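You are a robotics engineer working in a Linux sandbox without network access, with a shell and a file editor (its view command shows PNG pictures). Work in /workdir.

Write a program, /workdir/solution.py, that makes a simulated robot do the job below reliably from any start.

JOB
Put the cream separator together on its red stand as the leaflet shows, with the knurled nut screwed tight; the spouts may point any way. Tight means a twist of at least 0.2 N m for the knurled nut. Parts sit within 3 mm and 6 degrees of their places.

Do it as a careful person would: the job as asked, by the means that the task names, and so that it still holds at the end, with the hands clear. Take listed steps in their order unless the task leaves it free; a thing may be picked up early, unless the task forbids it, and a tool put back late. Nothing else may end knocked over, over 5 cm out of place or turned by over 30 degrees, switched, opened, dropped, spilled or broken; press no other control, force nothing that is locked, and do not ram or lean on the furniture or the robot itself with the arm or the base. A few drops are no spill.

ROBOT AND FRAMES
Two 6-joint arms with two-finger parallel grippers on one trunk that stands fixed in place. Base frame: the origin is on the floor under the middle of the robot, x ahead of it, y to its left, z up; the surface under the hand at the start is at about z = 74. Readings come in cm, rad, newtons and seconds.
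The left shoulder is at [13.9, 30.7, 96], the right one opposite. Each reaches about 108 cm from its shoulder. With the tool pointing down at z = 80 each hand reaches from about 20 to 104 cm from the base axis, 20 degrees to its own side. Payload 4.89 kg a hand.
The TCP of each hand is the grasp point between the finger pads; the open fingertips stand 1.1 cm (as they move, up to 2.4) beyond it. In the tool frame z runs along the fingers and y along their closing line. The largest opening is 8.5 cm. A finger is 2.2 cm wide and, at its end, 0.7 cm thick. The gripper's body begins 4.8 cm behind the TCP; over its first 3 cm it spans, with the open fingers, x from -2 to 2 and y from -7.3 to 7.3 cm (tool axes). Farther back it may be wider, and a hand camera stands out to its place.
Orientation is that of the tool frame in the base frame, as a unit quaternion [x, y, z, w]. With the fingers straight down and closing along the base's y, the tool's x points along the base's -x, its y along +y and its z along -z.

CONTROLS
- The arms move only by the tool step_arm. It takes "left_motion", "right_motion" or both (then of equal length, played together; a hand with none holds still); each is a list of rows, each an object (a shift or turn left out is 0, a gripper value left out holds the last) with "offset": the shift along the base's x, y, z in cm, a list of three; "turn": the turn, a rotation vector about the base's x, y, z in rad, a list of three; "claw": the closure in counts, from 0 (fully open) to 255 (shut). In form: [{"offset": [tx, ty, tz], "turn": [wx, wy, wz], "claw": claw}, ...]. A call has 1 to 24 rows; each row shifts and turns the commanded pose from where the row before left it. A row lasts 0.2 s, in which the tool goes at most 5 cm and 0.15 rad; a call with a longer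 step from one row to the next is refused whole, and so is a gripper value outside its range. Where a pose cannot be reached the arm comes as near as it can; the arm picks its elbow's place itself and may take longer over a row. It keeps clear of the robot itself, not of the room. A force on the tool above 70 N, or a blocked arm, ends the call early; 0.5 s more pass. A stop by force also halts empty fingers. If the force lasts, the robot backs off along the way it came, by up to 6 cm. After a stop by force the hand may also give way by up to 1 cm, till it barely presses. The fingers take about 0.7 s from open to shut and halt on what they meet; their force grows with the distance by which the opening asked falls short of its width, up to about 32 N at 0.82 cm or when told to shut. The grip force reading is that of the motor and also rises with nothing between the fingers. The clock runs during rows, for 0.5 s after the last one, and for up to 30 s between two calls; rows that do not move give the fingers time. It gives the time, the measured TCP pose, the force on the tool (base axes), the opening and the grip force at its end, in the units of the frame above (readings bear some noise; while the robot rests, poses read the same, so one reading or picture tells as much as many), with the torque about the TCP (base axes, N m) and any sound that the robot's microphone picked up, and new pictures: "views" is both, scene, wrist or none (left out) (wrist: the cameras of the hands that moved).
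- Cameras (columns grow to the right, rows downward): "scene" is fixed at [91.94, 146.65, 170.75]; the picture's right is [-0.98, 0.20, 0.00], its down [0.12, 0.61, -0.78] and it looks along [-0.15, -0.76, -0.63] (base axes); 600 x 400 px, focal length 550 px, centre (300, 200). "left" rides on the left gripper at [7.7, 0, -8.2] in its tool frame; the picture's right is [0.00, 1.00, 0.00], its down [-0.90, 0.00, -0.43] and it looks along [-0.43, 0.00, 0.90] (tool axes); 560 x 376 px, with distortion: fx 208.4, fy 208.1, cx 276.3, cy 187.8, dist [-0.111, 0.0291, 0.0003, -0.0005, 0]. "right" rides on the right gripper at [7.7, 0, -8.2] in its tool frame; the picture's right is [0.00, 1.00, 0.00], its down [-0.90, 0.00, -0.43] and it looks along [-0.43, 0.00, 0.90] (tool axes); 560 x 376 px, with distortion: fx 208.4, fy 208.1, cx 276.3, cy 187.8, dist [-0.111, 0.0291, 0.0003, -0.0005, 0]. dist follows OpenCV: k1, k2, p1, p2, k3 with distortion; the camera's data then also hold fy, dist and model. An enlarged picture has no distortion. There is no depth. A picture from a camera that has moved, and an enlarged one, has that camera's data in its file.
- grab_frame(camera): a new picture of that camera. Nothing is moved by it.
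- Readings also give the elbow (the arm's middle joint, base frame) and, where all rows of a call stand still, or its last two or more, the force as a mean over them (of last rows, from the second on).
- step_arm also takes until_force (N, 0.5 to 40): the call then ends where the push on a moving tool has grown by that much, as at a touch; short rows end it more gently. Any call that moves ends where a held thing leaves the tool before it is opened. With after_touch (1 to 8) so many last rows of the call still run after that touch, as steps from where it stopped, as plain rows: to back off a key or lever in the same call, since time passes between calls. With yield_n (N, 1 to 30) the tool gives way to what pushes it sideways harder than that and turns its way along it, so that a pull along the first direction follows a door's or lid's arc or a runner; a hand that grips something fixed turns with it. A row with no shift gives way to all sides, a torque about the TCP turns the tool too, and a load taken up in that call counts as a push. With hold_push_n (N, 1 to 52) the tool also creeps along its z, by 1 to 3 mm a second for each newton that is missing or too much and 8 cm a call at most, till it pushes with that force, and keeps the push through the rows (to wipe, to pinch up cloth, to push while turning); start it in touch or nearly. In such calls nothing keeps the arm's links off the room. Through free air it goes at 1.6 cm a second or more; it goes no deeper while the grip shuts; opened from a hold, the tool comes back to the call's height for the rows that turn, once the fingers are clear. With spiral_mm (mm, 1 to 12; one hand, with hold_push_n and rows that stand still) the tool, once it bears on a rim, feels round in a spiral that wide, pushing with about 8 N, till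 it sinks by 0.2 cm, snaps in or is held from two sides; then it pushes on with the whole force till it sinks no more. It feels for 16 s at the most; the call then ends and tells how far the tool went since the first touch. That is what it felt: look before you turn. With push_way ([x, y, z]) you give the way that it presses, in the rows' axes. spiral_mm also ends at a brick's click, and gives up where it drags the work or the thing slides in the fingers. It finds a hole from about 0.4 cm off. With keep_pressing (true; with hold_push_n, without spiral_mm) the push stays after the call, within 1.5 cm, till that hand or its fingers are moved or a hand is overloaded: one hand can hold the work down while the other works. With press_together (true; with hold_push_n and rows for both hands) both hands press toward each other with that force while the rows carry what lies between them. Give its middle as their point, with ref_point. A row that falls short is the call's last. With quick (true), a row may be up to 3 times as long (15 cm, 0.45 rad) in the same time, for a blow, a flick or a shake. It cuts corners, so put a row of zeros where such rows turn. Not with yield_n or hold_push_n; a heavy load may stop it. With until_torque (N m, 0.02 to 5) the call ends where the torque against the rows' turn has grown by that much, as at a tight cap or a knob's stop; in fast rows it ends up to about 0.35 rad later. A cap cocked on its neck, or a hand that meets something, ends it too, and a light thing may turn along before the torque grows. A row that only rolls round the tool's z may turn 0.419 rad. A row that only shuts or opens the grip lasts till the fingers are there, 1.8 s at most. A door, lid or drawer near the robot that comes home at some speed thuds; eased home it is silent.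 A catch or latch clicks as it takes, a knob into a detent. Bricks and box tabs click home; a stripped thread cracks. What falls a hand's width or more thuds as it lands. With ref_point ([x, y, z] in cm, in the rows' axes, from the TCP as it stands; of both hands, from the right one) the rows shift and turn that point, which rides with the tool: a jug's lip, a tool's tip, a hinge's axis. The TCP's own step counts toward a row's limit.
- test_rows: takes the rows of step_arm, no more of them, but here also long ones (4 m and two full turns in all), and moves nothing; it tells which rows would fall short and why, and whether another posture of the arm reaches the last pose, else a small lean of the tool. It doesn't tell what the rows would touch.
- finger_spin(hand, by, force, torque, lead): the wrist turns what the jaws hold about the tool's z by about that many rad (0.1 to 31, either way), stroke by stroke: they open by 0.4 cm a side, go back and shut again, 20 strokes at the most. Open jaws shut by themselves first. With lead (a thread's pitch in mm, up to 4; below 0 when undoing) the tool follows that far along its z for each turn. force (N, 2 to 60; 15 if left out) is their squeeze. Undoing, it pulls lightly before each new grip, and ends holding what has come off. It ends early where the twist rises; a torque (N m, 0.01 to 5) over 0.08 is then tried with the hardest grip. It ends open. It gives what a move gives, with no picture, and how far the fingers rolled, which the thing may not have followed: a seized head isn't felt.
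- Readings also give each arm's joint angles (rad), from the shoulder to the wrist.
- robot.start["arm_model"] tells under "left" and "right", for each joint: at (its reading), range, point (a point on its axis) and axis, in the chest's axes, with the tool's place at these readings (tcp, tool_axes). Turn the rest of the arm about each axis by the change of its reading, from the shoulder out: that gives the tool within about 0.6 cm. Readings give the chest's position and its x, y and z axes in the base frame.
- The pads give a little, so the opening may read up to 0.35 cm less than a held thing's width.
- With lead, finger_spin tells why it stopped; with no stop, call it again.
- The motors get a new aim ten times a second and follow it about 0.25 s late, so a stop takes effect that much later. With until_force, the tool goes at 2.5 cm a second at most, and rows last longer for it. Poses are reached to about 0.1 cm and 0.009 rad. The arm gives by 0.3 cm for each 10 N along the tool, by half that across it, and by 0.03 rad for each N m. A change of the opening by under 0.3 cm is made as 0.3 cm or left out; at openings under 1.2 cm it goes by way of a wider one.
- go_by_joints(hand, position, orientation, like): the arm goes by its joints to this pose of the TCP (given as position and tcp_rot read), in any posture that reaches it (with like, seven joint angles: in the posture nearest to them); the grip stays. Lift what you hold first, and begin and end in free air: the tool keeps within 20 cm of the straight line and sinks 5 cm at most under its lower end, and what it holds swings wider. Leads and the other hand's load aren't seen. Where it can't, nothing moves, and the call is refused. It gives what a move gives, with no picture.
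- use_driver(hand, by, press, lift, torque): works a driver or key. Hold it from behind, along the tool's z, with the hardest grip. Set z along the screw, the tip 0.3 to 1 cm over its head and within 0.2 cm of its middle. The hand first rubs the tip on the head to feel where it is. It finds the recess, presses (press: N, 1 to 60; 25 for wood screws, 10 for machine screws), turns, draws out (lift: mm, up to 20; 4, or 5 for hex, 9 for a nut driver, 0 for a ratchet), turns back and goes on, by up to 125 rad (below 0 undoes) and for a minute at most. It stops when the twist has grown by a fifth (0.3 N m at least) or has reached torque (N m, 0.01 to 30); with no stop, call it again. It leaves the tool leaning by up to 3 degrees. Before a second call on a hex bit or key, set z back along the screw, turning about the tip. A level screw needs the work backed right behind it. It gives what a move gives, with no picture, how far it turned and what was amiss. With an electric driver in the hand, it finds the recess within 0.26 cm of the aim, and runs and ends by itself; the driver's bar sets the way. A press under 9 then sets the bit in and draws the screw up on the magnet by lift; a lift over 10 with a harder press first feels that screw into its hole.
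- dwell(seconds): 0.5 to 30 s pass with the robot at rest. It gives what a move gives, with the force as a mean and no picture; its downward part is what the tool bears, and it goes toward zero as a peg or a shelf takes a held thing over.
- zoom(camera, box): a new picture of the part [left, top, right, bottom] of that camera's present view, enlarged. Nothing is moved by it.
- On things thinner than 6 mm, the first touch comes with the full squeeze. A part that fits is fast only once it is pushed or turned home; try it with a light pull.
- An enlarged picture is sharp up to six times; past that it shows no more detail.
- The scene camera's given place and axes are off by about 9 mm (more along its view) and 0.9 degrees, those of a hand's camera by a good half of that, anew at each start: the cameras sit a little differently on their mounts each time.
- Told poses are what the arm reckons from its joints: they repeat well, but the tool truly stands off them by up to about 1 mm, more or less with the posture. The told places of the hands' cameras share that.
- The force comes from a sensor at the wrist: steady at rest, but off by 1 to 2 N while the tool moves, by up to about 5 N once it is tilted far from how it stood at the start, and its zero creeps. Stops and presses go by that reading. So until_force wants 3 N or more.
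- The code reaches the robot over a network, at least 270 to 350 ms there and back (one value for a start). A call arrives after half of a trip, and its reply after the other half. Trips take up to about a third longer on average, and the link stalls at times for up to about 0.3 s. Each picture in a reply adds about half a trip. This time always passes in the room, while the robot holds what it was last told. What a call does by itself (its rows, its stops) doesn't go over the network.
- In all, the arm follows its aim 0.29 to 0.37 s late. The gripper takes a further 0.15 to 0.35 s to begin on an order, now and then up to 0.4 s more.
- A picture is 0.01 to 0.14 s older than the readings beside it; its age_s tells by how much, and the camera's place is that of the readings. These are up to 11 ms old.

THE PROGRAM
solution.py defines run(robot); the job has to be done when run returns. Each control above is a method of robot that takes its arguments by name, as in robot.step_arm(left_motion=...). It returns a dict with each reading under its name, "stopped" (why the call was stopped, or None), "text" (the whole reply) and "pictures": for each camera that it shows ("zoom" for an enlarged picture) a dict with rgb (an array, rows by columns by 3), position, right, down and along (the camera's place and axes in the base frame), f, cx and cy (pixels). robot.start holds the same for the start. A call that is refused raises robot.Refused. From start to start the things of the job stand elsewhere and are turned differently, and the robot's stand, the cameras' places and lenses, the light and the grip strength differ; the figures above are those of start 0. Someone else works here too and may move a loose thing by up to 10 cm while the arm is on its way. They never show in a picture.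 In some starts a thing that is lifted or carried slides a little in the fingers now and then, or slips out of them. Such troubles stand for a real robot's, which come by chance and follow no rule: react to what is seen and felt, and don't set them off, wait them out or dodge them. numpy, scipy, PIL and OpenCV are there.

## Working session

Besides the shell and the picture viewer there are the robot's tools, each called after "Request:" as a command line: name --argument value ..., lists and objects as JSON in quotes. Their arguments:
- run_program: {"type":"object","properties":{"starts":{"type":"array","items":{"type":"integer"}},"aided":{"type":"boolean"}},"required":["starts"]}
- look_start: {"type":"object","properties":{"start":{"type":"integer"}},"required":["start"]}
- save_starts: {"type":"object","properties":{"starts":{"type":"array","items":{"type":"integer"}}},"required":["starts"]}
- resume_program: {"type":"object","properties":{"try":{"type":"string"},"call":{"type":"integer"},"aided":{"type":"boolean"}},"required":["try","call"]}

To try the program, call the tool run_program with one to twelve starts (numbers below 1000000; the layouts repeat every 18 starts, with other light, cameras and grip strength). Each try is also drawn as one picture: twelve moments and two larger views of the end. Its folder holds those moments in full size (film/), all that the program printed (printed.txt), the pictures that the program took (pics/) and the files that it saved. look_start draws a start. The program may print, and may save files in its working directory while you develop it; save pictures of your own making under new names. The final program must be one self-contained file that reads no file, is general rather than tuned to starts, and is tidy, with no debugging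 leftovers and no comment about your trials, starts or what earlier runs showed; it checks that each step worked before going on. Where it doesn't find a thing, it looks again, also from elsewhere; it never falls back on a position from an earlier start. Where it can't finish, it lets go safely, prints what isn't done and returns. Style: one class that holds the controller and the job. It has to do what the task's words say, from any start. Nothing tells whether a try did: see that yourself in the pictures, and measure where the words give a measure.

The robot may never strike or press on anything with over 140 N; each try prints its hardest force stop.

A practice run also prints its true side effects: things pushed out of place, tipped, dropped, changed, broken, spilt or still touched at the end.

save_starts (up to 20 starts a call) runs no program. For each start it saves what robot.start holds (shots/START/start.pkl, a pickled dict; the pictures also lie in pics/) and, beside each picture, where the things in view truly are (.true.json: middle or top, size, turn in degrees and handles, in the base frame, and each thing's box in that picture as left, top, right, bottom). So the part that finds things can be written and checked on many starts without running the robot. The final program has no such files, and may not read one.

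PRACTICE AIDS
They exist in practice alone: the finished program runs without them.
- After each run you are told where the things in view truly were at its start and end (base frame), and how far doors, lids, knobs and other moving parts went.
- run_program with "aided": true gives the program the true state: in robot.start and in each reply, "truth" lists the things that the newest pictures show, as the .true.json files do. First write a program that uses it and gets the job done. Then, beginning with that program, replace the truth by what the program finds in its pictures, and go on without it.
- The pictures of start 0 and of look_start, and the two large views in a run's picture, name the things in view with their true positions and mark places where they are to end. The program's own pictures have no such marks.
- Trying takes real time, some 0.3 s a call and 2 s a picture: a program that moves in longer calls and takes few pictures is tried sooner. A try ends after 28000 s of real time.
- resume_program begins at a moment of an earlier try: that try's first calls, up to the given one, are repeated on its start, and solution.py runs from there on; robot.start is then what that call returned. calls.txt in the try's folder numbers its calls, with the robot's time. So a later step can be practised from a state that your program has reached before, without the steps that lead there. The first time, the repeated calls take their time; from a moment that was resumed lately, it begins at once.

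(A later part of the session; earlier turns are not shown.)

```bash
cd /workdir && sed -n 68,232p src/b_vision.py
```

```text
        xx, yy, xy = (cv2.transform(product, np.ones((1, 3))) for product in (dx * dx, dy * dy, dx * dy))
        return np.dstack([xx - yy, 2 * xy, xx + yy])

    def edges_at(self, view, pixels, normals, blur):
        """How well edges at these pixels agree with these normals (-1 to 1), and how strong they are."""
        if blur not in view.fields:
            view.fields[blur] = self.edge_field(view.rgb, blur) * view.mask
        spots = np.clip(pixels, -9, 9999).astype(np.float32)
        values = cv2.remap(view.fields[blur], spots, None, cv2.INTER_LINEAR)
        x, y = normals[..., 0], normals[..., 1]
        across = values[..., 0] * (x * x - y * y) + values[..., 1] * 2 * x * y
        return across / (values[..., 2] + 1), across + values[..., 2]

    @staticmethod
    def section(kind):
        """A part's section as a mask of 50 pixels per cm, a little shrunk."""
        mask = np.zeros((600, 600), np.uint8)
        cv2.fillPoly(mask, [np.int32(np.round(np.array(PARTS[kind]['outline']) * 50))], 1)
        return cv2.erode(mask, np.ones((5, 5), np.uint8)) > 0

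    def in_sight(self, view, points, bodies=()):
        """Which points lie in the picture, hidden by neither fingers, leaflet nor these (kind, frame)."""
        pixels = self.project(view, points)
        seen = ((pixels > 3) & (pixels < np.array(view.rgb.shape[1::-1]) - 4)).all(-1)
        eye = self.eye(view)[None, :3, 3]
        boxes = list(view.boxes)
        if self.leaflet is not None:
            sheet = self.leaflet @ frame([0, 0, 0], spin([-np.arctan2(*LEAFLET[1:]), 0, 0]))
            boxes.append((sheet, (-LEAFLET[0], 0, 0), (LEAFLET[0], 1, np.hypot(*LEAFLET[1:]))))
        for place, *corners in boxes:
            back = np.linalg.inv(place)
            origin = carry(back, eye)
            reach = (np.array(corners)[:, None] - origin) / (carry(back, points) - origin + 1e-9)
            enter, leave = reach.min(0).max(-1), reach.max(0).min(-1)
            seen &= (enter > leave) | (enter > 1) | (leave < 0)
        for kind, place in bodies:
            back = np.linalg.inv(place)
            local, origin = carry(back, points)[:, None], carry(back, eye)[0]
            levels = np.arange(.05, extent(kind)[1], .1)
            share = (levels - local[..., 2]) / (origin[2] - local[..., 2])
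            radii = norm(local[..., :2] + share[..., None] * (origin[:2] - local[..., :2]))
            solid = self.sections[kind][np.int32(levels * 50), np.int32(np.minimum(radii * 50, 599))]
            seen &= ~(solid & (share > 0)).any(1)
        return seen

    def normals(self, view, points, tangents):
        along = unit(self.project(view, points + .01 * tangents) - self.project(view, points))
        return along[..., ::-1] * (1, -1)

    def contour(self, kind, pose, view, others=()):
        """The points of a part's rims and side lines that a view sees (in its frame), and their normals."""
        part, points, tangents = PARTS[kind], [], []
        x, y, z = carry(np.linalg.inv(pose), self.eye(view)[None, :3, 3])[0]
        from_side = 'side_rims' in part and np.hypot(x, y) > 1.5 * abs(z - extent(kind)[1])
        for radius, height in part['side_rims' if from_side else 'rims']:
            angles = np.linspace(0, 2 * np.pi, int(40 * np.sqrt(radius)), endpoint=False)
            points.append(circle(radius, height, angles))
            tangents.append(circle(1, 0, angles + np.pi / 2))
        for (radius, low), (next_radius, high) in zip(part['outline'], part['outline'][1:]):
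            if radius == next_radius < .8 * np.hypot(x, y) and high - low > 1:
                for side in (1, -1):
                    angle = np.arctan2(y, x) + side * np.arccos(radius / np.hypot(x, y))
                    points.append(circle(radius, np.arange(low + .2, high - .1, .3), angle))
                    tangents.append(np.tile(UP, (len(points[-1]), 1)))
        if shows_knurl(kind, pose):
            points.append(circle(*KNURL[:2], np.arange(72) * np.pi / 36))
            tangents.append(np.tile(UP, (72, 1)))
        points, tangents = np.vstack(points), np.vstack(tangents)
        seen = self.in_sight(view, carry(pose, points), [(kind, pose), *others])
        return points[seen], self.normals(view, carry(pose, points[seen]), tangents[seen] @ pose[:3, :3].T)

    def match(self, kind, pose, view, width, others=()):
        """Contour points, the edge pixels found within this many pixels of them, and their normals."""
        points, normals = self.contour(kind, pose, view, others)
        if len(points) == 0:
            return points, normals, normals
        steps = np.arange(-width, width + .01, .25)
        line = self.project(view, carry(pose, points))[:, None] + normals[:, None] * steps[:, None]
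        agreement, strength = self.edges_at(view, line, normals[:, None], 1.)
        peak = np.zeros(strength.shape, bool)
        peak[:, 1:-1] = (strength[:, 1:-1] >= strength[:, :-2]) & (strength[:, 1:-1] > strength[:, 2:])
        worth = peak * (agreement > .3) * np.abs(strength) ** .25 * np.exp(-(steps / width) ** 2)
        found = worth.max(1) > 0
        return points[found], line[np.arange(len(line)), worth.argmax(1)][found], normals[found]

    def misfit(self, pose, views, matches):
        """Distances in pixels between contour and edges, softened for outliers and weighed as 25 readings."""
        misses = np.concatenate([((self.project(view, carry(pose, points)) - pixels) * normals).sum(-1)
                                 for view, (points, pixels, normals) in zip(views, matches)]) / .6
        return np.sign(misses) * np.sqrt(np.log1p(misses ** 2) * 25 * len(views) / max(len(misses), 50))

    def agreement(self, kind, poses, views, blur, thin, others=()):
        """From -1 to 1, how well a part's contour lies on edges, for frames near the first one."""
        total, count = np.zeros(len(poses)), 0
        for view in views:
            points, normals = (array[::thin] for array in self.contour(kind, poses[0], view, others))
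            if len(points):
                total += self.edges_at(view, self.project(view, carry(poses, points)), normals, blur)[0].sum(1)
                count += len(points)
        return total / max(count, 60 / thin)

    def fit(self, kind, pose, views, spread, axes=None, others=(), tries=2500):
        """The frame that lays a part's contour on the edges in these views, and how well (0 to 1).

        spread gives the likely shifts and turns from pose, along and about the given axes.
        """
        spread = np.array(spread) + 1e-4
        axes = frame(middle_of(kind, pose)) if axes is None else axes
        inner = np.linalg.inv(axes) @ pose

        def moved(change):
            change = change * spread
            return axes @ frame(change[..., :3], spin(change[..., 3:])) @ inner

        best = np.zeros((1, 6))
        for scale, blur, count in ((1, 3., tries), (.3, 2., tries // 2), (.1, 1., tries // 3)):
            noise = self.random.normal(size=(count, 6)) * self.random.choice([.4, 1, 1.6], (count, 1))
            changes = np.vstack([best, best[self.random.integers(len(best), size=count)] + scale * noise])
            worth = self.agreement(kind, moved(changes), views, blur, 2, others) - .015 * norm(changes)
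            best = changes[np.argsort(-worth)[:10]]
        change = best[0]
        for width in (4, 2.5, 2):
            matches = [self.match(kind, moved(change), view, width, others) for view in views]
            change = least_squares(lambda x: np.r_[self.misfit(moved(x), views, matches), x], change,
                                   max_nfev=12).x
        return moved(change), self.agreement(kind, moved(change[None]), views, 1., 1, others)[0]

    # ------------------------------------------------------------------ finding things

    def from_above(self, view, middle, step, cells):
        """A view redrawn on a level square round a point, rows along y, and where it is valid."""
        def grid(count):
            line = (np.arange(count) + .5 - count / 2) * step * cells / count
            return middle + np.stack(np.broadcast_arrays(line[None], line[:, None], 0), -1)
        coarse = grid(cells // 4)
        pixels = np.clip(self.project(view, coarse), -99, 9999).astype(np.float32)
        image = cv2.remap(view.rgb, cv2.resize(pixels, (cells, cells)), None, cv2.INTER_CUBIC)
        valid = np.uint8(self.in_sight(view, coarse.reshape(-1, 3)).reshape(coarse.shape[:2]))
        valid = cv2.erode(valid, np.ones((3, 3), np.uint8), borderValue=0)
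        return image, cv2.resize(np.float32(valid), (cells, cells))

    def spot_stand(self, views):
        """Where the views show a red disc of the stand's size and height, and how clearly."""
        middle, step, cells = np.array([70, 0, self.table + 7.5]), .5, 320
        distance = np.hypot(*np.mgrid[-22:23, -22:23]) * step
        disc, ring = distance < 5.6, (distance > 8) & (distance < 11)
        total = 0
        for view in views:
            image, valid = self.from_above(view, middle, step, cells)
            red, green, blue = np.moveaxis(np.float32(image), -1, 0)
            mask = valid * ((red + 4 > 2.1 * (green + 4)) & (red > 1.5 * blue) & (red > 40))
            total = total + cv2.filter2D(mask, -1, disc / disc.sum() - .5 * ring / ring.sum())
        cell = np.array(np.unravel_index(total.argmax(), total.shape))[::-1]
        return np.r_[middle[:2] + (cell + .5 - cells / 2) * step, self.table], total.max()

    def calibrate(self, views):
        """Fits the hand camera's seat and the stand's place together to several views of the stand."""
        stand = self.stack[0]
        poses = [self.fit('stand', stand.pose, [view], (1, 1, .5, 0, 0, 0)) for view in views]
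        good = [(view, pose) for view, (pose, quality) in zip(views, poses) if quality > .4]
        if len(good) < 3:
            return False
        views, poses = zip(*good)
        guess = np.r_[np.zeros(6), stand.pose[:2, 3], TABLE]
        spread = np.r_[.4, .4, .4, .01, .01, .01, 9, 9, .05]
```

```bash
cd /workdir && cat src/c_motion.py
```

```text
    # ------------------------------------------------------------------ the arms and what is in their way

    def shoulder(self, hand):
        return np.add(self.robot.start['arm_model'][hand]['point'][0], self.robot.start['chest position'])

    def arm(self, tools, hand, gap):
        """For tool frames: balls round the arm (the fingers' first), their radii, the slack in
        reach (below 0: out of reach) and the yaw that the joints' turns add up to."""
        base = self.shoulder(hand)
        side = np.sign(base[1])
        along = tools[:, :3, 2]
        head = tools[:, :3, 3] - 24.2 * along
        distance = norm(head[:, :2] - base[:2])
        heading = (np.arctan2(head[:, 1] - base[1], head[:, 0] - base[0]) +
                   side * np.arcsin(np.minimum(13.4 / distance, 1)))
        out, left = circle(1, 0, heading), circle(1, 0, heading + np.pi / 2)
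        inward, link = -side * left, unit(np.cross(along, left))
        wrist = head - 10 * link
        forward, upward = ((wrist - base) * out).sum(1), wrist[:, 2] - base[2]
        span = np.hypot(forward, upward)
        rise = np.arctan2(upward, forward) + np.arccos(np.clip((span ** 2 + 269.6) / (85 * span), -1, 1))
        elbow = base + 42.5 * (np.cos(rise)[:, None] * out + np.sin(rise)[:, None] * UP)
        roll = np.arctan2((np.cross(link, tools[:, :3, 0]) * along).sum(1), -(link * tools[:, :3, 0]).sum(1))
        slack = np.min([80.6 - span, forward - np.interp(upward, (0, 10), (20, 12)), 20 * (2.95 - np.abs(roll)),
                        40 * (.9 - np.abs((along * left).sum(1)))], 0)
        half, tip = gap / 2, fingertip(gap)
        own = [(0, way * y, z, r) for way in (1, -1) for y, z, r in (
            (half + .4, tip - 1.1, 1.2), (half + .7, tip - 3.3, 1.5), (half + 1.3, tip - 6.2, 2.2), (4.2, -8, 2.5))]
        own += [(0, 0, -10, 4), (8.2, 0, -9.3, 2.4), (-4.2, 0, -10.3, 2.8)]
        own += [(0, 0, z, 4.3) for z in (-14.5, -19, -23, -26)]
        own = np.array(own)
        joint = wrist - 12.7 * inward
        links = [(wrist + 5 * link, 4.3), (wrist - link, 4.3), (wrist - 6 * inward, 4.3),
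                 (joint - 2 * inward, 4.2), (joint + 2 * inward, 4.2), (elbow, 6.2), (elbow + 13.8 * inward, 6.5)]
        links += [(joint + share * (elbow - joint), 4.2) for share in np.arange(.12, .9, .125)]
        links += [(base + 13.8 * inward + share * (elbow - base), 5.8) for share in (.25, .5, .75)]
        balls = np.concatenate([carry(tools, own[:, :3]), np.stack([ball for ball, _ in links], 1)], 1)
        return balls, np.r_[own[:, 3], [radius for _, radius in links]], slack, heading + roll

    def poses_of(self, tools, hand):
        upright = tools[:, :3, :3] @ DOWN
        lean = swing(upright[:, :, 2])
        twist = spin(-lean) @ upright
        yaw = np.arctan2(twist[:, 1, 0], twist[:, 0, 0])
        lean = np.einsum('nij,nj->ni', spin(-yaw[:, None] * UP), lean)
        yaw += 2 * np.pi * np.round((self.arm(tools, hand, 0)[3] - yaw) / (2 * np.pi))
        return np.c_[tools[:, :3, 3], yaw, lean[:, :2]]

    def posts(self, near, holders):
        """Upright cylinders (x, y, radius, top, may the fingers touch it) round all that stands about."""
        posts = [(70, 0, 999, self.table, bool(near))]
        posts += [(*post, any(norm(thing.pose[:2, 3] - post[:2]) < holders for thing in near)) for post in self.holders]
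        for thing in self.stack + self.waiting:
            touch = any(thing is other for other in near)
            radii, heights = np.transpose(PARTS[thing.kind]['outline'])
            body = radii > .6 * radii.max()
            levels = [(radii.max(), heights[body].max()), (radii[~body].max(initial=0) * .7, heights.max())]
            for radius, height in levels + [(radii.max(), 0)] * int(thing.pose[2, 2] < .95):
                x, y, z = carry(thing.pose, height * UP[None])[0]
                posts.append((x, y, radius, z + radius * norm(thing.pose[:2, 2]), touch))
            if 'pipe' in PARTS[thing.kind]:
                height, length = PARTS[thing.kind]['pipe']
                posts += [(x, y, .75, z + .9, False)
                          for x, y, z in carry(thing.pose, circle(np.linspace(6.4, length - .5, 4), height, 0))]
        if self.leaflet is None:
            posts.append((110, 0, 82, self.table + LEAFLET[2], False))
        else:
            beside = frame(self.stack[0].pose[:3, 3], self.leaflet[:3, :3])
            crank = [(x, 7.5, 0) for x in range(-2, 10, 2)] + [(8, 9.5, 0), (8, 11.5, 0)]
            posts += [(x, y, 1.4, self.table + 10.5, False) for x, y, _ in carry(beside, np.array(crank))]
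            posts.append((*beside[:2, 3], 8.5, self.table + 1.5, False))
        return np.array(posts, float)

    @staticmethod
    def hull(kind):
        """Points round a part, in its frame."""
        radius, height = extent(kind)
        angles = np.arange(16) * np.pi / 8
        points = [circle(radius, 0, angles), circle(radius, height, angles), np.zeros((1, 3))]
        if 'pipe' in PARTS[kind]:
            height, length = PARTS[kind]['pipe']
            points.append(circle(np.linspace(7, length + .5, 4), height - .7, 0))
        return np.vstack(points)

    def clearance(self, tools, hand, gap, load=None, near=(), holders=2):
        """For each tool frame, the room round arm and load points; below 0 also when out of reach.

        Fingers and load may touch the things in near, and the holders within that distance of them.
        """
        balls, radii, slack, _ = self.arm(tools, hand, gap)
        touching = np.arange(len(radii)) < 9
        if load is not None:
            balls = np.concatenate([balls, load], 1)
            radii, touching = np.r_[radii, np.zeros(load.shape[1])], np.r_[touching, np.ones(load.shape[1], bool)]
        posts = self.posts(near, holders)
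        beside = np.hypot(balls[..., :1] - posts[:, 0], balls[..., 1:2] - posts[:, 1]) - posts[:, 2]
        above = balls[..., 2:] - posts[:, 3]
        room = np.where((beside > 0) & (above > 0), np.hypot(beside, above), np.maximum(beside, above))
        room = np.where(touching[:, None] & (posts[:, 4] > 0), 99, room).min(2)
        if self.leaflet is not None:
            half, back, high = LEAFLET
            x, y, z = np.moveaxis(carry(np.linalg.inv(self.leaflet), balls), -1, 0)
            front, top = (z * back - y * high) / np.hypot(back, high), z - high
            at_edge = (y < back) & ((y - back) * back + top * high > 0)
            across = np.where(at_edge, np.hypot(y - back, top), np.maximum(np.maximum(front, top), y - 38))
            past = np.abs(x) - half
            room = np.minimum(room, np.where((across > 0) & (past > 0), np.hypot(across, past),
                                             np.maximum(across, past)) - .5)
        other = self.helper if hand == self.hand else self.hand
        others, sizes, _, _ = self.arm(self.tool(other)[None], other, self.gap(other))
        squares = np.square(balls).sum(-1)[..., None] + np.square(others[0]).sum(-1) - 2 * balls @ others[0].T
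        room = np.minimum(room, (np.sqrt(np.abs(squares)) - sizes).min(2))
        for goal in self.unreached:
            slack[norm(carry(tools, np.eye(3) * -12) - carry(goal, np.eye(3) * -12)).max(1) < 3] = -1
        return np.where(slack < 0, slack - 9, (room - radii).min(1))

    @staticmethod
    def between(corners, pace):
        """Poses along straight stretches between these, at most this share of a full row apart."""
        poses = [corners[0][None]]
        for start, end in zip(corners, corners[1:]):
            step = end - start
            rows = max(norm(step[:3]) / 4.8, (abs(step[3]) + norm(step[4:])) / .146)
            poses.append(np.linspace(start, end, int(np.ceil(rows / pace - 1e-6)) + 1)[1:])
        return np.vstack(poses)

    def route(self, goal, hand, gap):
        """The corners of a short and clear way from where a hand is to a tool frame."""
        start, end = self.poses_of(np.stack([self.tool(hand), goal]), hand)
        load = carry(self.held.grip, self.hull(self.held.kind)) if self.held and hand == self.hand else None

        def room(poses):
            tools = tool_frames(poses)
            return self.clearance(tools, hand, gap, None if load is None else carry(tools, load))

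        def lack(way):
            """How much room is wanting along a way; less is asked near ends that have little."""
            poses = self.between(way, .4)
            wanted = [free + .3 * norm(poses[:, :3] - pose[:3]) - .1 for free, pose in zip(ends, (start, end))]
            return np.maximum(np.minimum(3, np.minimum(*wanted)) - room(poses), 0)[1:]

        ends = np.maximum(room(np.stack([start, end])), 0)
        if not lack([start, end]).any():
            return [start, end]
        aside = unit(np.cross(UP, end[:3] - start[:3]))
        levels = [min(start[2], end[2]) + 3] + [max(start[2], end[2]) + more for more in (0, 4, 9, 15, 22, 30)]
        ways = []
        for level, draw, bend in itertools.product(levels, (0, 7, 16), (0, 10, -10, 22, -22)):
            first, last = start.copy(), end.copy()
            for corner in (first, last):
                home = self.shoulder(hand)[:2] - corner[:2]
                corner[:2] += unit(home) * np.clip(norm(home) - 70, 0, draw)
                corner[2] = max(corner[2], level)
            ways.append(np.array([start, first, (first + last) / 2 + np.r_[bend * aside, 0, 0, 0], last, end]))
        ways.sort(key=lambda way: len(self.between(way, .25)) + .5 * way[:, 2].max())
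        best, least = None, np.inf
        for count in range(len(ways) + 900):
            way = ways[count] if count < len(ways) else best + np.outer(
                np.eye(5)[self.random.integers(1, 4)],
                self.random.normal(size=6) * (5, 5, 5, .3, .1, .1) * self.random.choice([.3, 1, 2]))
            cost = norm(lack(way))
            if cost < least:
                best, least = way, cost
            if least < (.3 if count > len(ways) else 1e-6):
                break
        if lack(best).max() > 2:
            raise RuntimeError('there is no clear way for the %s hand' % hand)
        return best

    # ------------------------------------------------------------------ moving

    def play(self, rows, hand=None, **options):
        """Plays rows, in as many calls as it takes. Returns why it was stopped, if it was."""
        for first in range(0, len(rows), 24):
            self.state = self.robot.step_arm(**{(hand or self.hand) + '_motion': rows[first:first + 24]}, **options)
            if self.state['stopped']:
                break
        return self.state['stopped']

    @staticmethod
    def counts(gap):
        return int(np.clip(round(255 * (1 - gap / 8.5)), 0, 255))

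    def rows_along(self, corners, pace=1.):
        tools = tool_frames(self.between(corners, pace))
        turns = tools[1:, :3, :3] @ np.swapaxes(tools[:-1, :3, :3], 1, 2)
        return [{'offset': offset.tolist(), 'turn': Rotation.from_matrix(turn).as_rotvec().tolist()}
                for offset, turn in zip(np.diff(tools[:, :3, 3], axis=0), turns)]

    def rows_to(self, goal, hand=None, pace=1.):
        hand = hand or self.hand
        return self.rows_along(self.poses_of(np.stack([self.tool(hand), goal]), hand), pace)

    @staticmethod
    def rows_by(shift, step):
        count = max(1, int(np.ceil(norm(shift) / step)))
        return [{'offset': (np.asarray(shift) / count).tolist()} for _ in range(count)]

    def travel(self, goal, hand=None, gap=None):
        """Goes through free air to a tool frame, setting empty fingers to this opening on the way."""
        hand = hand or self.hand
        for _ in range(3):
            rows = self.rows_along(self.route(goal, hand, max(gap or 0, self.gap(hand))), .7 if self.held else 1.)
            if gap is not None:
                rows = [{**(rows or [{}])[0], 'claw': self.counts(gap)}] + rows[1:] + [{}] * (4 - len(rows))
            stopped = self.play(rows, hand)
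            self.check_hold()
            miss = np.linalg.inv(goal) @ self.tool(hand)
            if norm(miss[:3, 3]) < .5 and np.trace(miss[:3, :3]) > 2.998:
                return
            if stopped:
                self.play(self.rows_by(3 * UP, 1.5), hand)
        self.unreached.append(goal)
        raise RuntimeError('the %s hand did not get where it should' % hand)

    def check_hold(self):
        """Raises when the part that should be in the fingers is gone, and notes where to look for it."""
        thing = self.held
        if thing is None or self.gap() > max(np.multiply(thing.hold[3], (.4, 1)) - (0, .9)):
            return
        self.held = None
        pose = self.tool() @ thing.grip
        back = (thing.pose - pose)[:3, 3] * (1, 1, 0)
        self.lost_at[thing.kind] = pose[:3, 3] + unit(back) * min(norm(back) / 2, 5)
        if norm((thing.goal - pose)[:2, 3]) < 4:
            thing.pose = frame(thing.goal[:3, 3], upright(pose))
            self.waiting.append(thing)
        raise RuntimeError('the %s slipped from the fingers' % thing.kind)

    def strain(self, room):
        """The cost of having only so much room."""
        return np.where(room < .3, 999 - room, 2 * np.square(np.maximum(3.5 - room, 0)))

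    def aim_at(self, point, distance):
        """Takes the camera to where it sees a point from about this far, clear of the shut fingers."""
        home = point[:2] - self.shoulder(self.hand)[:2]
        turns, tilts, factors = combinations((0, .6, -.6, 1.3, -1.3), np.arange(5) * .2, (1, 1.25, 1.6)).T
        poses = np.c_[np.tile(point, (len(turns), 1)), np.arctan2(home[1], home[0]) + turns, 0 * tilts, -tilts]
        tools = tool_frames(poses) @ frame(np.outer(factors * distance, (.23, 0, -1)) - (5.8, 0, 0))
        costs = np.abs(turns) + 5 * tilts + 4 * factors + self.strain(self.clearance(tools, self.hand, 0))
        self.travel(tools[np.argmin(costs)], gap=0)

    def look(self):
        """A wide and an enlarged view from where the hand is."""
        rows, columns = self.robot.start['pictures'][self.hand]['rgb'].shape[:2]
        return [self.wide_view(), self.zoom([.2 * columns, .08 * rows, .8 * columns, .68 * rows])]

    def look_at(self, point, distance=34.):
        self.aim_at(point, distance)
        return self.look()

    # ------------------------------------------------------------------ grips

    @staticmethod
    def grips(radius, low, high, width, tilts, flare=0.):
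        """Tool frames in a part's frame that pinch it, tilted about the closing line; and those tilts."""
        pad = combinations(np.linspace(-1.1, 1.1, 12), [0], fingertip(width) - np.linspace(0, 2.4, 13))
        found = []
        for tilt, side in itertools.product(tilts, (1, -1) if radius else (1,)):
            axes = spin([0, -tilt, 0]) @ DOWN
            x, _, z = (pad @ axes.T).T
            middle = x[z <= z.min() + high - low].mean()
            wall = frame([0, side * radius, low], spin([-side * flare, 0, 0]))
            found.append((wall @ frame([-middle, 0, -z.min()], axes), tilt))
        return [np.array(column) for column in zip(*found)]

    @staticmethod
    def pinch_of(kind, grips):
        """For tool frames in a part's frame: frames in the middle of the pinch, with y along the closing line."""
        radius, low, high, _, _ = PARTS[kind]['grip']
        across = unit(grips[:, :3, 1] * (1, 1, 0))
        side = np.sign((across * grips[:, :3, 3]).sum(1, keepdims=True))
        return frame(radius * side * across + UP * (low + high) / 2) @ turned(np.arctan2(-across[:, 0], across[:, 1]))

    def seat_of(self, kind):
        """The frame of the place where the next part belongs."""
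        guide = next(thing for thing in self.stack if thing.kind == PARTS[kind]['onto'])
        height = PARTS[kind]['seat'] + DISC_PITCH * sum(thing.kind == kind == 'skimming disc' for thing in self.stack)
        place = carry(guide.pose, UP[None] * extent(guide.kind)[1] * .8)[0, :2]
        if is_wide(kind):     # these parts have play, which must not add up
            place = (place + self.stack[0].pose[:2, 3]) / 2
        return frame([*place, self.table + height])

    def over_stand(self, pose):
        return norm(pose[:2, 3] - self.stack[0].pose[:2, 3]) < 4

    def top_at(self, pose):
        """How high the stack or the holder at a part's place reaches."""
        tops = [top for x, y, _, top in self.holders if np.hypot(x - pose[0, 3], y - pose[1, 3]) < 2]
        if self.over_stand(pose):
            tops += [thing.pose[2, 3] + extent(thing.kind)[1] for thing in self.stack]
        return max(tops + [pose[2, 3] + .5])

    def clear_of(self, pose):
        """The shift that lifts a part from this place, clear of what it sits on."""
        return UP * (self.top_at(pose) + 2.5 - pose[2, 3])

    def rise_over(self, kind, pose):
        """The shift that lifts the fingers from their grip on a part, to look at it from clear above."""
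        top = max(extent(kind)[1], self.top_at(pose) - pose[2, 3] if self.over_stand(pose) else 0)
        return UP * (top - PARTS[kind]['grip'][1] + (5.5 if 'disc' in kind else 4))

    def at_rest(self, kind, pose):
        """Whether a part stands upright and as high as it does while it waits for its turn."""
        return abs(pose[2, 3] - self.table - PARTS[kind]['rest']) < .3 and pose[2, 2] > np.cos(.08)

    def ways_to_take(self, thing):
        """Tool frames in a waiting part's frame, by tilt and by turn; their tilts; and the room they have."""
        kind, pose = thing.kind, thing.pose
        radius, low, high, width, opening = hold_for(kind, pose)
        flare = PARTS[kind].get('flare', 0)
        if pose[2, 2] < .6:
            past = 1.1 if extent(kind)[0] < width / 2 + .1 else .2     # a wider end would meet the fingers
            tilts = np.outer((1, -1), np.arange(.45, min(tilt_of(pose) + past, np.pi), .15)).ravel()
        elif kind == 'rubber ring':
            tilts = (-.8, .8)
        else:
            tilts = (0, -.2, -.4, -.6, -.8, .2, .4) + ((-.95, .6, .8) if radius else ())
        grips, tilts = self.grips(radius, low, high, width, tilts, flare)
        level = np.arctan2(pose[2, 1], pose[2, 0]) if pose[2, 2] < np.cos(.05) else 0
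        tools = pose @ (turned(TURNS + level)[None] @ grips[:, None]).reshape(-1, 4, 4)
        near = [thing] + (self.stack if self.over_stand(pose) else [])
        if 'holder' in PARTS[kind] and self.at_rest(kind, pose):
            room = self.clearance(tools, self.hand, opening, near=near)
        else:
            tips = carry(tools, combinations((1.1, -1.1), (width / 2, -width / 2), [fingertip(width)]))
            tools[:, 2, 3] += np.maximum(max(lowest(kind, pose), self.table) - .1 - tips[..., 2].min(1), 0)
            room, lenient = (self.clearance(tools, self.hand, opening, near=near, holders=reach) for reach in (2, 12))
            room = np.maximum(room, np.minimum(lenient, 1 + room / 6))
        room = np.minimum(room, self.clearance(frame(self.rise_over(kind, pose)) @ tools, self.hand, opening))
        skewed = np.abs(np.abs(tools[:, 2, 1]) - flare) > (.35 if kind == 'rubber ring' else .08)
        room[skewed | (tools[:, 2, 2] > -.3)] = -9
        return np.linalg.inv(pose) @ tools, tilts, room.reshape(len(tilts), -1)

    def plan_grip(self, thing):
        """The best tool frame in a part's frame for taking it, and whether it can go to its goal in that grip."""
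        kind, hand, near = thing.kind, self.hand, self.stack + [thing]
        radius, _, _, width, opening = thing.hold
        grips, tilts, room = self.ways_to_take(thing)
        takes, gives, over = thing.pose @ grips, thing.goal @ grips, frame(self.clear_of(thing.goal))
        load = np.tile(carry(over @ thing.goal, self.hull(kind)[:33]), (len(gives), 1, 1))
        take_costs = self.strain(room)
        give_costs = self.strain(np.minimum(self.clearance(gives, hand, opening, near=near),
                                            self.clearance(over @ gives, hand, width, load, near))).reshape(room.shape)
        if kind == 'rubber ring' and self.at_rest(kind, thing.pose):
            rest = min((holder[:2] for holder in self.holders), key=lambda place: norm(thing.pose[:2, 3] - place))
            walls = (thing.pose @ self.pinch_of(kind, grips))[:, :2, 3]
            take_costs += 12 * np.square((walls - rest) @ thing.pose[:2, 1]).reshape(room.shape)
        take_yaws, give_yaws = (self.poses_of(tools, hand)[:, 3].reshape(room.shape) for tools in (takes, gives))
        now = self.poses_of(self.tool()[None], hand)[0, 3]
        awkward = tilts < 0 if kind == 'tap plug' else tilts > 0     # from overhead, the plug's knob hides its foot
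        leaning = np.where(awkward, 30, 14) * np.abs(tilts) + (0 if radius else 30) * (tilts != 0)
        take_costs += 1.5 * np.abs(take_yaws - now) + leaning[:, None]
        give_costs = (give_costs[:, None] + 2 * np.abs(give_yaws[:, None] - take_yaws[..., None])).min(2)
        give_costs[(np.abs(tilts) > 1.1) | (thing.hold != PARTS[kind]['grip'])] = 999
        total = take_costs + np.minimum(give_costs, 200)
        if total.min() > 900:
            self.doubt(thing, 'out of reach')
        best = np.argmin(total + self.random.uniform(0, .5, room.shape))
        return grips[best], give_costs.flat[best] < 200

    def plan_seating(self, turns):
        """The tool frame that holds the part upright at its goal, turned by the best of these angles."""
        thing = self.held
        now = self.tool() @ thing.grip
        parts = frame(thing.goal[:3, 3]) @ turned(turns) @ frame([0, 0, 0], upright(now))
        tools = parts @ np.linalg.inv(thing.grip)
        room = np.minimum(*(self.clearance(lift @ tools, self.hand, thing.hold[4],
                                           carry(lift @ parts, self.hull(thing.kind)), self.stack + [thing])
                            for lift in (np.eye(4), frame(self.clear_of(thing.goal)))))
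        yaws = self.poses_of(np.concatenate([self.tool()[None], tools]), self.hand)[:, 3]
        return tools[np.argmin(self.strain(room) + 2 * np.abs(yaws[1:] - yaws[0]))]

    def plan_laying(self):
        """The frame in which the held part is best let go over free table, and whether it will stand there.

        It is turned as far upright as the arm allows. Where it would not tip onto its foot, it is laid
        as it lay before, with room for a tilted hand at its top end.
        """
        thing = self.held
        (radius, height), hull, opening = extent(thing.kind), self.hull(thing.kind), thing.hold[4]
        turns, tilts, lifts = combinations(TURNS[::2], np.arange(-12, 13) * .1, (.3, 1.3, 2.3)).T
        axes = spin(np.outer(turns, UP)) @ spin(np.outer(tilts, (0, 1, 0))) @ DOWN @ thing.grip[:3, :3]
        leans, headings = tilt_of(axes), np.arctan2(axes[:, 1, 2], axes[:, 0, 2])
        stands = leans < np.arctan(2.2 * radius / height) - .25
        costs = 8 * lifts + np.where(stands, 30 * leans, 100 + 200 * np.abs(leans - tilt_of(thing.pose)))
        found = []
        for first, second in itertools.combinations_with_replacement(self.homes.values(), 2):
            spot = np.r_[(first + second)[:2, 3] / 2, self.table]
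            if all(norm(spot[:2] - holder[:2]) > 10 for holder in self.holders):
                parts = frame(spot + np.outer(lifts, UP)) @ laid(thing.kind, axes)
                tools = parts @ np.linalg.inv(thing.grip)
                again = tool_frames(np.c_[tools[:, :3, 3], headings, 0 * tilts, 0 * tilts + .75])
                room = np.minimum(self.clearance(frame(4 * (UP - tools[:, :3, 2])) @ tools, self.hand, opening),
                                  self.clearance(tools, self.hand, opening, carry(parts, hull), [thing]))
                total = costs + self.strain(room) + .1 * norm(spot - self.tool()[:3, 3])
                total += ~stands * np.minimum(self.strain(self.clearance(again, self.hand, 4, near=[thing])), 99)
                found.append((total.min(), parts[total.argmin()], stands[total.argmin()]))
        cost, part, stands = min(found, key=lambda entry: entry[0], default=(999, None, None))
        if cost > 900:
            raise LookupError('there is no room to lay the %s down' % thing.kind)
        return part, stands
```

```bash
cd /workdir && sed -n 1,320p src/d_job.py
```

```text
    # ------------------------------------------------------------------ getting to know the table

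    def survey(self):
        """Finds the stand, the leaflet and the parts, and measures how the hand camera sits."""
        start = [self.view_of(picture, camera) for camera, picture in self.robot.start['pictures'].items()]
        foot, _ = self.spot_stand(start)
        self.hand, self.helper = sorted(('left', 'right'), key=lambda hand: norm(self.shoulder(hand) - foot))
        self.park(self.helper)
        out = unit((foot - self.shoulder(self.hand)) * (1, 1, 0))
        views = []
        for ahead, aside in ((-14, 0), (10, 0), (0, 25), (0, -25), (-35, 0)):
            views += self.first_look(foot + ahead * out + aside * np.cross(UP, out))
            place, redness = self.spot_stand(views[::2])
            if len(views) >= 4 and redness > .8:
                break
        else:
            raise RuntimeError('the red stand is nowhere to be seen')
        self.stack = [SimpleNamespace(kind='stand', pose=frame(place))]
        self.find_leaflet(start + views[::2])
        views += self.first_look(carry(self.leaflet, np.array([[-30., -14, 0]]))[0])
        self.measure_stand()
        for point in ((36, -24, 0), (36, 0, 0)):
            views += self.first_look(carry(self.leaflet, np.array([point], float))[0])
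        self.find_leaflet(views[::2])
        self.recognise(views)
        for point in ((-38, 4, 0), (45, 12, 0), (0, -32, 0), (-35, -30, 0), (50, -30, 0)):
            if self.missing():
                views += self.first_look(carry(self.leaflet, np.array([point], float))[0])
                self.recognise(views[-6:])
        for thing in self.waiting:
            self.homes[thing.kind] = thing.pose
            if 'holder' in PARTS[thing.kind]:
                radius, height = PARTS[thing.kind]['holder']
                self.holders.append((*thing.pose[:2, 3], radius, self.table + height))

    def first_look(self, point):
        """Views of the table round a point. They are kept, to tell later what is new there."""
        views = self.look_at(point)
        self.first_looks.append((self.tool(), views))
        return views

    def park(self, hand):
        """Takes a hand out of the way, to its own side."""
        shoulder = self.shoulder(hand)
        self.travel(frame(shoulder + (42, 7 * np.sign(shoulder[1]), 19), DOWN), hand)

    def measure_stand(self):
        """Looks at the stand from near and far and from several sides, to calibrate the camera on it."""
        views = []
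        for attempt in range(2):
            stand = self.stack[0].pose
            out = unit(stand[:2, 3] - self.shoulder(self.hand)[:2])
            heading = np.arctan2(out[1], out[0])
            for height, turn, aside in ((33, .4, 12), (19, 1.4, 0), (14.5, 0, 0), (19, -1.4, 0)):
                yaw = heading + turn + .3 * attempt
                point = stand[:3, 3] + circle(aside, height, yaw + np.pi / 2)
                self.travel(tool_frames(np.r_[point, yaw, 0, 0]), gap=8.5)
                views.append(self.close_view('stand', stand))
            if self.calibrate(views):
                return
            self.mount_error, self.table = np.zeros(6), TABLE
            self.stack[0].pose = frame(self.spot_stand(views + self.look_at(stand[:3, 3]))[0])
        raise RuntimeError('the stand could not be measured')

    def search(self, kind):
        """The nearest waiting part of a kind. If one is missing, looks where it was lost, then everywhere."""
        around = np.r_[self.lost_at.get(kind, self.stack[0].pose[:3, 3])[:2], self.table]
        self.scan(kind, around + [(0, 0, 0), (-5, 6, 0), (-5, -6, 0)], 22)
        if kind in self.missing():
            self.find_new(kind)
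        places = np.array([(36., -24, 0), (36, 2, 0), (5, -28, 0), (-28, -22, 0), (-35, 0, 0)])
        self.scan(kind, carry(self.leaflet, places), 27)
        known = [thing for thing in self.waiting if thing.kind == kind]
        if not known:
            doubted, self.empty_places = self.empty_places, []
            raise (RuntimeError if doubted else LookupError)('the %s is nowhere to be seen' % kind)
        return min(known, key=lambda thing: norm(thing.pose[:2, 3] - self.stack[0].pose[:2, 3]) -
                   99 * (not self.at_rest(kind, thing.pose)))

    def scan(self, kind, points, distance):
        """Looks at one point after another for upright parts, till none of this kind is missing."""
        views = []
        for point in points:
            with suppress(RuntimeError):
                if kind in self.missing():
                    views += self.look_at(point, distance)
                    self.recognise(views[-4:], fallen=True)

    def find_new(self, kind):
        """Repeats the first looks, and looks closely at what is new in them till the part is found."""
        views = []
        for tool, old in self.first_looks:
            with suppress(RuntimeError):
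                self.travel(tool, gap=0)
                views += map(self.only_new, self.look(), old)
        for point in self.suspects(kind, views) if views else ():
            with suppress(RuntimeError):
                if kind in self.missing():
                    self.spot_fallen(kind, np.r_[point[:2], self.table])

    def spot_fallen(self, kind, around):
        """Looks at a place from three sides and adds a part that lies near it to the waiting ones."""
        views = [self.without_known(self.look_at(around + shift, 20)[1]) for shift in circle(6, 0, TURNS[4::8])]
        pose, quality = self.fit_fallen(kind, around, 3.2, views)
        if self.likeness(kind, pose, quality, views) > .3:
            self.waiting.append(SimpleNamespace(kind=kind, pose=self.with_heading(kind, pose, views)))

    # ------------------------------------------------------------------ taking a part

    def forget(self, thing):
        self.waiting = [other for other in self.waiting if other is not thing]

    def doubt(self, thing, reason):
        """Drops what is known of a waiting part, so that it is searched for, and raises."""
        self.forget(thing)
        self.lost_at.setdefault(thing.kind, thing.pose[:3, 3])
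        self.empty_places.append(middle_of(thing.kind, thing.pose))
        raise RuntimeError('the %s is %s' % (thing.kind, reason))

    def locate(self, thing, views, spread):
        """Measures a waiting part anew and tells how far from its known place it is."""
        kind, before = thing.kind, thing.pose
        resting, on_table = self.at_rest(kind, before), not self.over_stand(before)
        lying = on_table and tilt_of(before) > 1     # its height is known better than one view could tell it
        pose, quality = self.fit(kind, before, views, (spread, spread, .03, 0, 0, .03 * lying))
        if quality < (.45 if lying else .6) or not (resting or lying):
            fits = [self.fit(kind, before, views, (spread, spread, .4, .12, .12, 0), tries=9000)]
            if on_table and not resting and fits[0][1] < .75:
                fits.append(self.fit_fallen(kind, middle_of(kind, before), 2.4, views))
            for askew, better in fits:
                if better > max(quality + .05, .55) and lowest(kind, askew) > self.table - .5:
                    pose, quality = askew, better
        if quality < .4 or quality < .6 and on_table and self.tint_match(kind, pose, views) < .05:
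            self.doubt(thing, 'not where it was')
        for level in self.table + np.array([0, PARTS[kind]['rest']]):
            if pose[2, 2] > np.cos(.08) and .1 < abs(pose[2, 3] - level) < .5:
                flat, fair = self.fit(kind, frame([*pose[:2, 3], level], upright(pose)), views, (.2, .2, 0, 0, 0, 0))
                pose = flat if fair > quality - .15 else pose
        if kind == 'rubber ring' and not resting:
            pose = self.with_heading(kind, pose, views)
        if kind not in self.missing():
            self.lost_at.pop(kind, None)
        thing.pose = pose
        return norm(pose[:3, 3] - before[:3, 3]) + 8 * norm(pose[:3, :3] - before[:3, :3]).max()

    def take(self, thing, place):
        """Looks at a waiting part from just above, pinches it so that it can go to a place, and lifts it."""
        kind, thing.goal = thing.kind, place
        for _ in range(3):
            if 'pipe' in PARTS[kind]:
                self.bring_near(thing)
            thing.hold, rise = hold_for(kind, thing.pose), self.rise_over(kind, thing.pose)
            width, opening = thing.hold[3:]
            grip, thing.direct = self.plan_grip(thing)
            self.travel(frame(rise) @ thing.pose @ grip, gap=opening)
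            if self.locate(thing, [self.close_view(kind, thing.pose)], .5) < 1:
                break
        else:
            self.doubt(thing, 'not clearly seen')
        pose = thing.pose
        goal = pose @ grip
        self.play(self.rows_to(frame(rise) @ goal, pace=.5))
        if self.play(self.rows_by(goal[:3, 3] - self.tool()[:3, 3], 1.5), until_force=8):
            if self.tool()[2, 3] > goal[2, 3] + (.25 if tilt_of(pose) < 1 else 1.1):
                self.play(self.rows_by(rise, 3))
                self.unreached.append(goal)
                raise RuntimeError('the fingers met something over the %s' % kind)
        back = np.linalg.inv(self.tool())
        pinch = pose @ self.pinch_of(kind, grip[None])[0]
        self.play([{'claw': self.counts(width - 1)}])
        if not max(.5 * width - .1, width - .6) < self.gap() < width + .45:
            self.release(opening, rise)
            thing.misses = getattr(thing, 'misses', 0) + 1
            if thing.misses > 1:
                self.doubt(thing, 'not between the fingers')
            raise RuntimeError('the fingers did not close on the %s' % kind)
        self.forget(thing)
        thing.grip, thing.pinch, self.held = back @ pose, back @ pinch, thing
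        self.play([{'claw': 255, **row} for row in self.rows_by(self.clear_of(pose), 1.5)])
        self.check_hold()

    def release(self, opening, shift, hand=None):
        if (hand or self.hand) == self.hand:
            self.held = None
        self.play([{'claw': self.counts(opening)}, {}] + self.rows_by(shift, 2.5), hand)

    # ------------------------------------------------------------------ a spout that stands too far off

    def bring_near(self, spout):
        """Looks at a spout, and moves it by its pipe for as long as the fingers can't get at its wall."""
        for _ in range(5):
            views = self.look_at(spout.pose[:3, 3] + 3 * UP, 22)
            self.locate(spout, views, 1)
            spout.pose = self.with_heading(spout.kind, spout.pose, views)
            if self.over_stand(spout.pose) or self.ways_to_take(spout)[2].max() > 1:
                return
            pinch, room = self.pipe_pinch(spout, spout.pose)
            if room > 1.2:
                self.drag(spout, pinch)
            else:
                self.swing_pipe(spout)

    def room_without(self, thing, tools, gap, **options):
        """The room at tool frames, were this waiting part not there."""
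        waiting = self.waiting
        self.forget(thing)
        room = self.clearance(tools, self.hand, gap, **options)
        self.waiting = waiting
        return room

    def pipe_pinch(self, spout, pose):
        """The roomiest tool frame that pinches the end of a spout's pipe at this place, and its room."""
        height, length = PARTS[spout.kind]['pipe']
        angles = combinations(np.arange(-1.1, 1.11, .07), np.arange(-.3, .91, .07), (0, np.pi))
        tools = pose @ frame([length - 1.4, 0, height], Rotation.from_euler('XYZ', angles).as_matrix() @ DOWN)
        tools = tools @ frame([0, 0, -1.5])
        room = np.minimum(*(self.room_without(spout, tools @ frame(-back * UP), 4.5) for back in (0, 4)))
        return tools[np.argmax(room)], room.max()

    def drag(self, spout, pinch):
        """Pulls a spout by its pipe over the table, to where its wall can be pinched."""
        start = spout.pose
        shifts = circle(np.array([6., 8, 10, 12, 14])[:, None], 0, TURNS).reshape(-1, 3)
        costs = 0
        for share in (.4, .7, 1):
            moves = frame(share * shifts)
            room = self.room_without(spout, moves @ pinch, 4.5, near=[spout],
                                     load=carry(moves @ start, self.hull(spout.kind)))
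            costs = np.maximum(costs, self.strain(room))
        for index in np.flatnonzero(costs < 900):
            spout.pose = frame(shifts[index]) @ start
            costs[index] += 2 * np.square(max(4 - self.ways_to_take(spout)[2].max(), 0))
        spout.pose, shift = start, shifts[np.argmin(costs)]
        if costs.min() > 900:
            raise RuntimeError('there is no room to pull the %s nearer' % spout.kind)
        back = -4 * pinch[:3, 2]
        self.travel(frame(back) @ pinch, gap=4.5)
        self.play(self.rows_by(-back, 1), until_force=8)
        self.play([{'claw': 255}])
        if self.gap() > .6:
            before = self.tool()[:3, 3]
            self.play(self.rows_by(shift, 1), until_force=15)
            spout.pose = frame((self.tool()[:3, 3] - before) * (1, 1, 0)) @ start
        self.release(4.5, back)

    def swing_pipe(self, spout):
        """Turns a spout's pipe into reach by pushing it with the tap plug, and puts the plug back."""
        height, length = PARTS[spout.kind]['pipe']

        def swung(angle):
            """A spout that is pushed at its pipe turns about a point behind its middle."""
            return spout.pose @ frame([-3, 0, 0]) @ turned(angle) @ frame([3, 0, 0])

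        angle = max((.4, .6, .8, 1, 1.3, -.4, -.6, -.8, -1, -1.3),
                    key=lambda angle: self.pipe_pinch(spout, swung(angle))[1] - .5 * abs(angle))
        points = carry(swung(np.linspace(-.21 * np.sign(angle), angle - .12 * np.sign(angle), 5)),
                       np.array([[length - 1.8, 0, height]]))[:, 0]
        plug = self.search('tap plug')
        self.take(plug, self.homes.get(plug.kind, plug.pose))
        way = self.plan_sweep(spout, [points[0] + 3.2 * UP, *points, points[-1] + 3.2 * UP])
        if way is not None:
            self.travel(way[0])
            if not self.play(self.rows_along(self.poses_of(way[:-1], self.hand), .15), until_force=9):
                spout.pose = swung(angle)
            self.play(self.rows_by(3.2 * UP, 1.5))
        self.put_back()
        if way is None:
            raise LookupError('the %s is out of reach' % spout.kind)

    def plan_sweep(self, spout, points):
        """Tool frames that lead the held plug's lower end through these points, if there is room."""
        leans = combinations(np.arange(-20, 21) * .05, np.arange(-20, 21) * .05, [0])
        leans = leans[norm(leans) < 1]
        best, least = None, 900
        for turn in TURNS[::4]:
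            tools = [frame(point, spin(leans)) @ turned(turn) @ frame(-.9 * UP) @ np.linalg.inv(self.held.grip)
                     for point in points]
            costs = [self.strain(self.room_without(spout, choices, 1.8)) + 200 * np.maximum(norm(leans) - .7, 0)
                     for choices in tools]
            changes = 300 * np.square(leans[:, None] - leans).sum(-1)
            for index in range(len(points) - 2, -1, -1):
                costs[index] += (changes + costs[index + 1]).min(1)
            picks = [np.argmin(costs[0])]
            for cost in costs[1:]:
                picks.append(np.argmin(changes[picks[-1]] + cost))
            if costs[0].min() < least:
                best, least = np.array([choices[pick] for choices, pick in zip(tools, picks)]), costs[0].min()
        return best

    # ------------------------------------------------------------------ fitting a part

    def bodies(self):
        return [(thing.kind, thing.pose) for thing in self.stack]

    def measure_held(self):
        """Measures how the held part sits in the fingers."""
        thing, tool = self.held, self.tool()
        pose = tool @ thing.grip
        view = self.close_view(thing.kind, pose)
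        sag = 0 if thing.hold[0] == 0 else .04 if thing.kind == 'rubber ring' else .08
        spread = np.array((.25, .06 + 1.5 * sag, .1 + sag, .015 + sag, .05, .02))
        pinch = tool @ thing.pinch
        pose, quality = self.fit(thing.kind, pose, [view], spread, pinch)
        if quality < .5:
            pose, quality = max((pose, quality), self.fit(thing.kind, tool @ thing.grip, [view, self.wide_view()],
                                                          3 * spread, pinch, tries=9000), key=lambda fit: fit[1])
        self.check_hold()
        if quality > .3:
            thing.grip = np.linalg.inv(tool) @ pose

    def lower(self, distance, force, slow=1.3):
        """Lowers the hand, the last stretch slowly, till it meets this force. Tells whether it did."""
        slow = min(distance, slow)
        rows = self.rows_by(-UP * (distance - slow), 1.5) + self.rows_by(-UP * slow, max(.14, slow / 18))
        stopped = self.play(rows, until_force=force)
        self.check_hold()
        return bool(stopped)

    def height_left(self):
```

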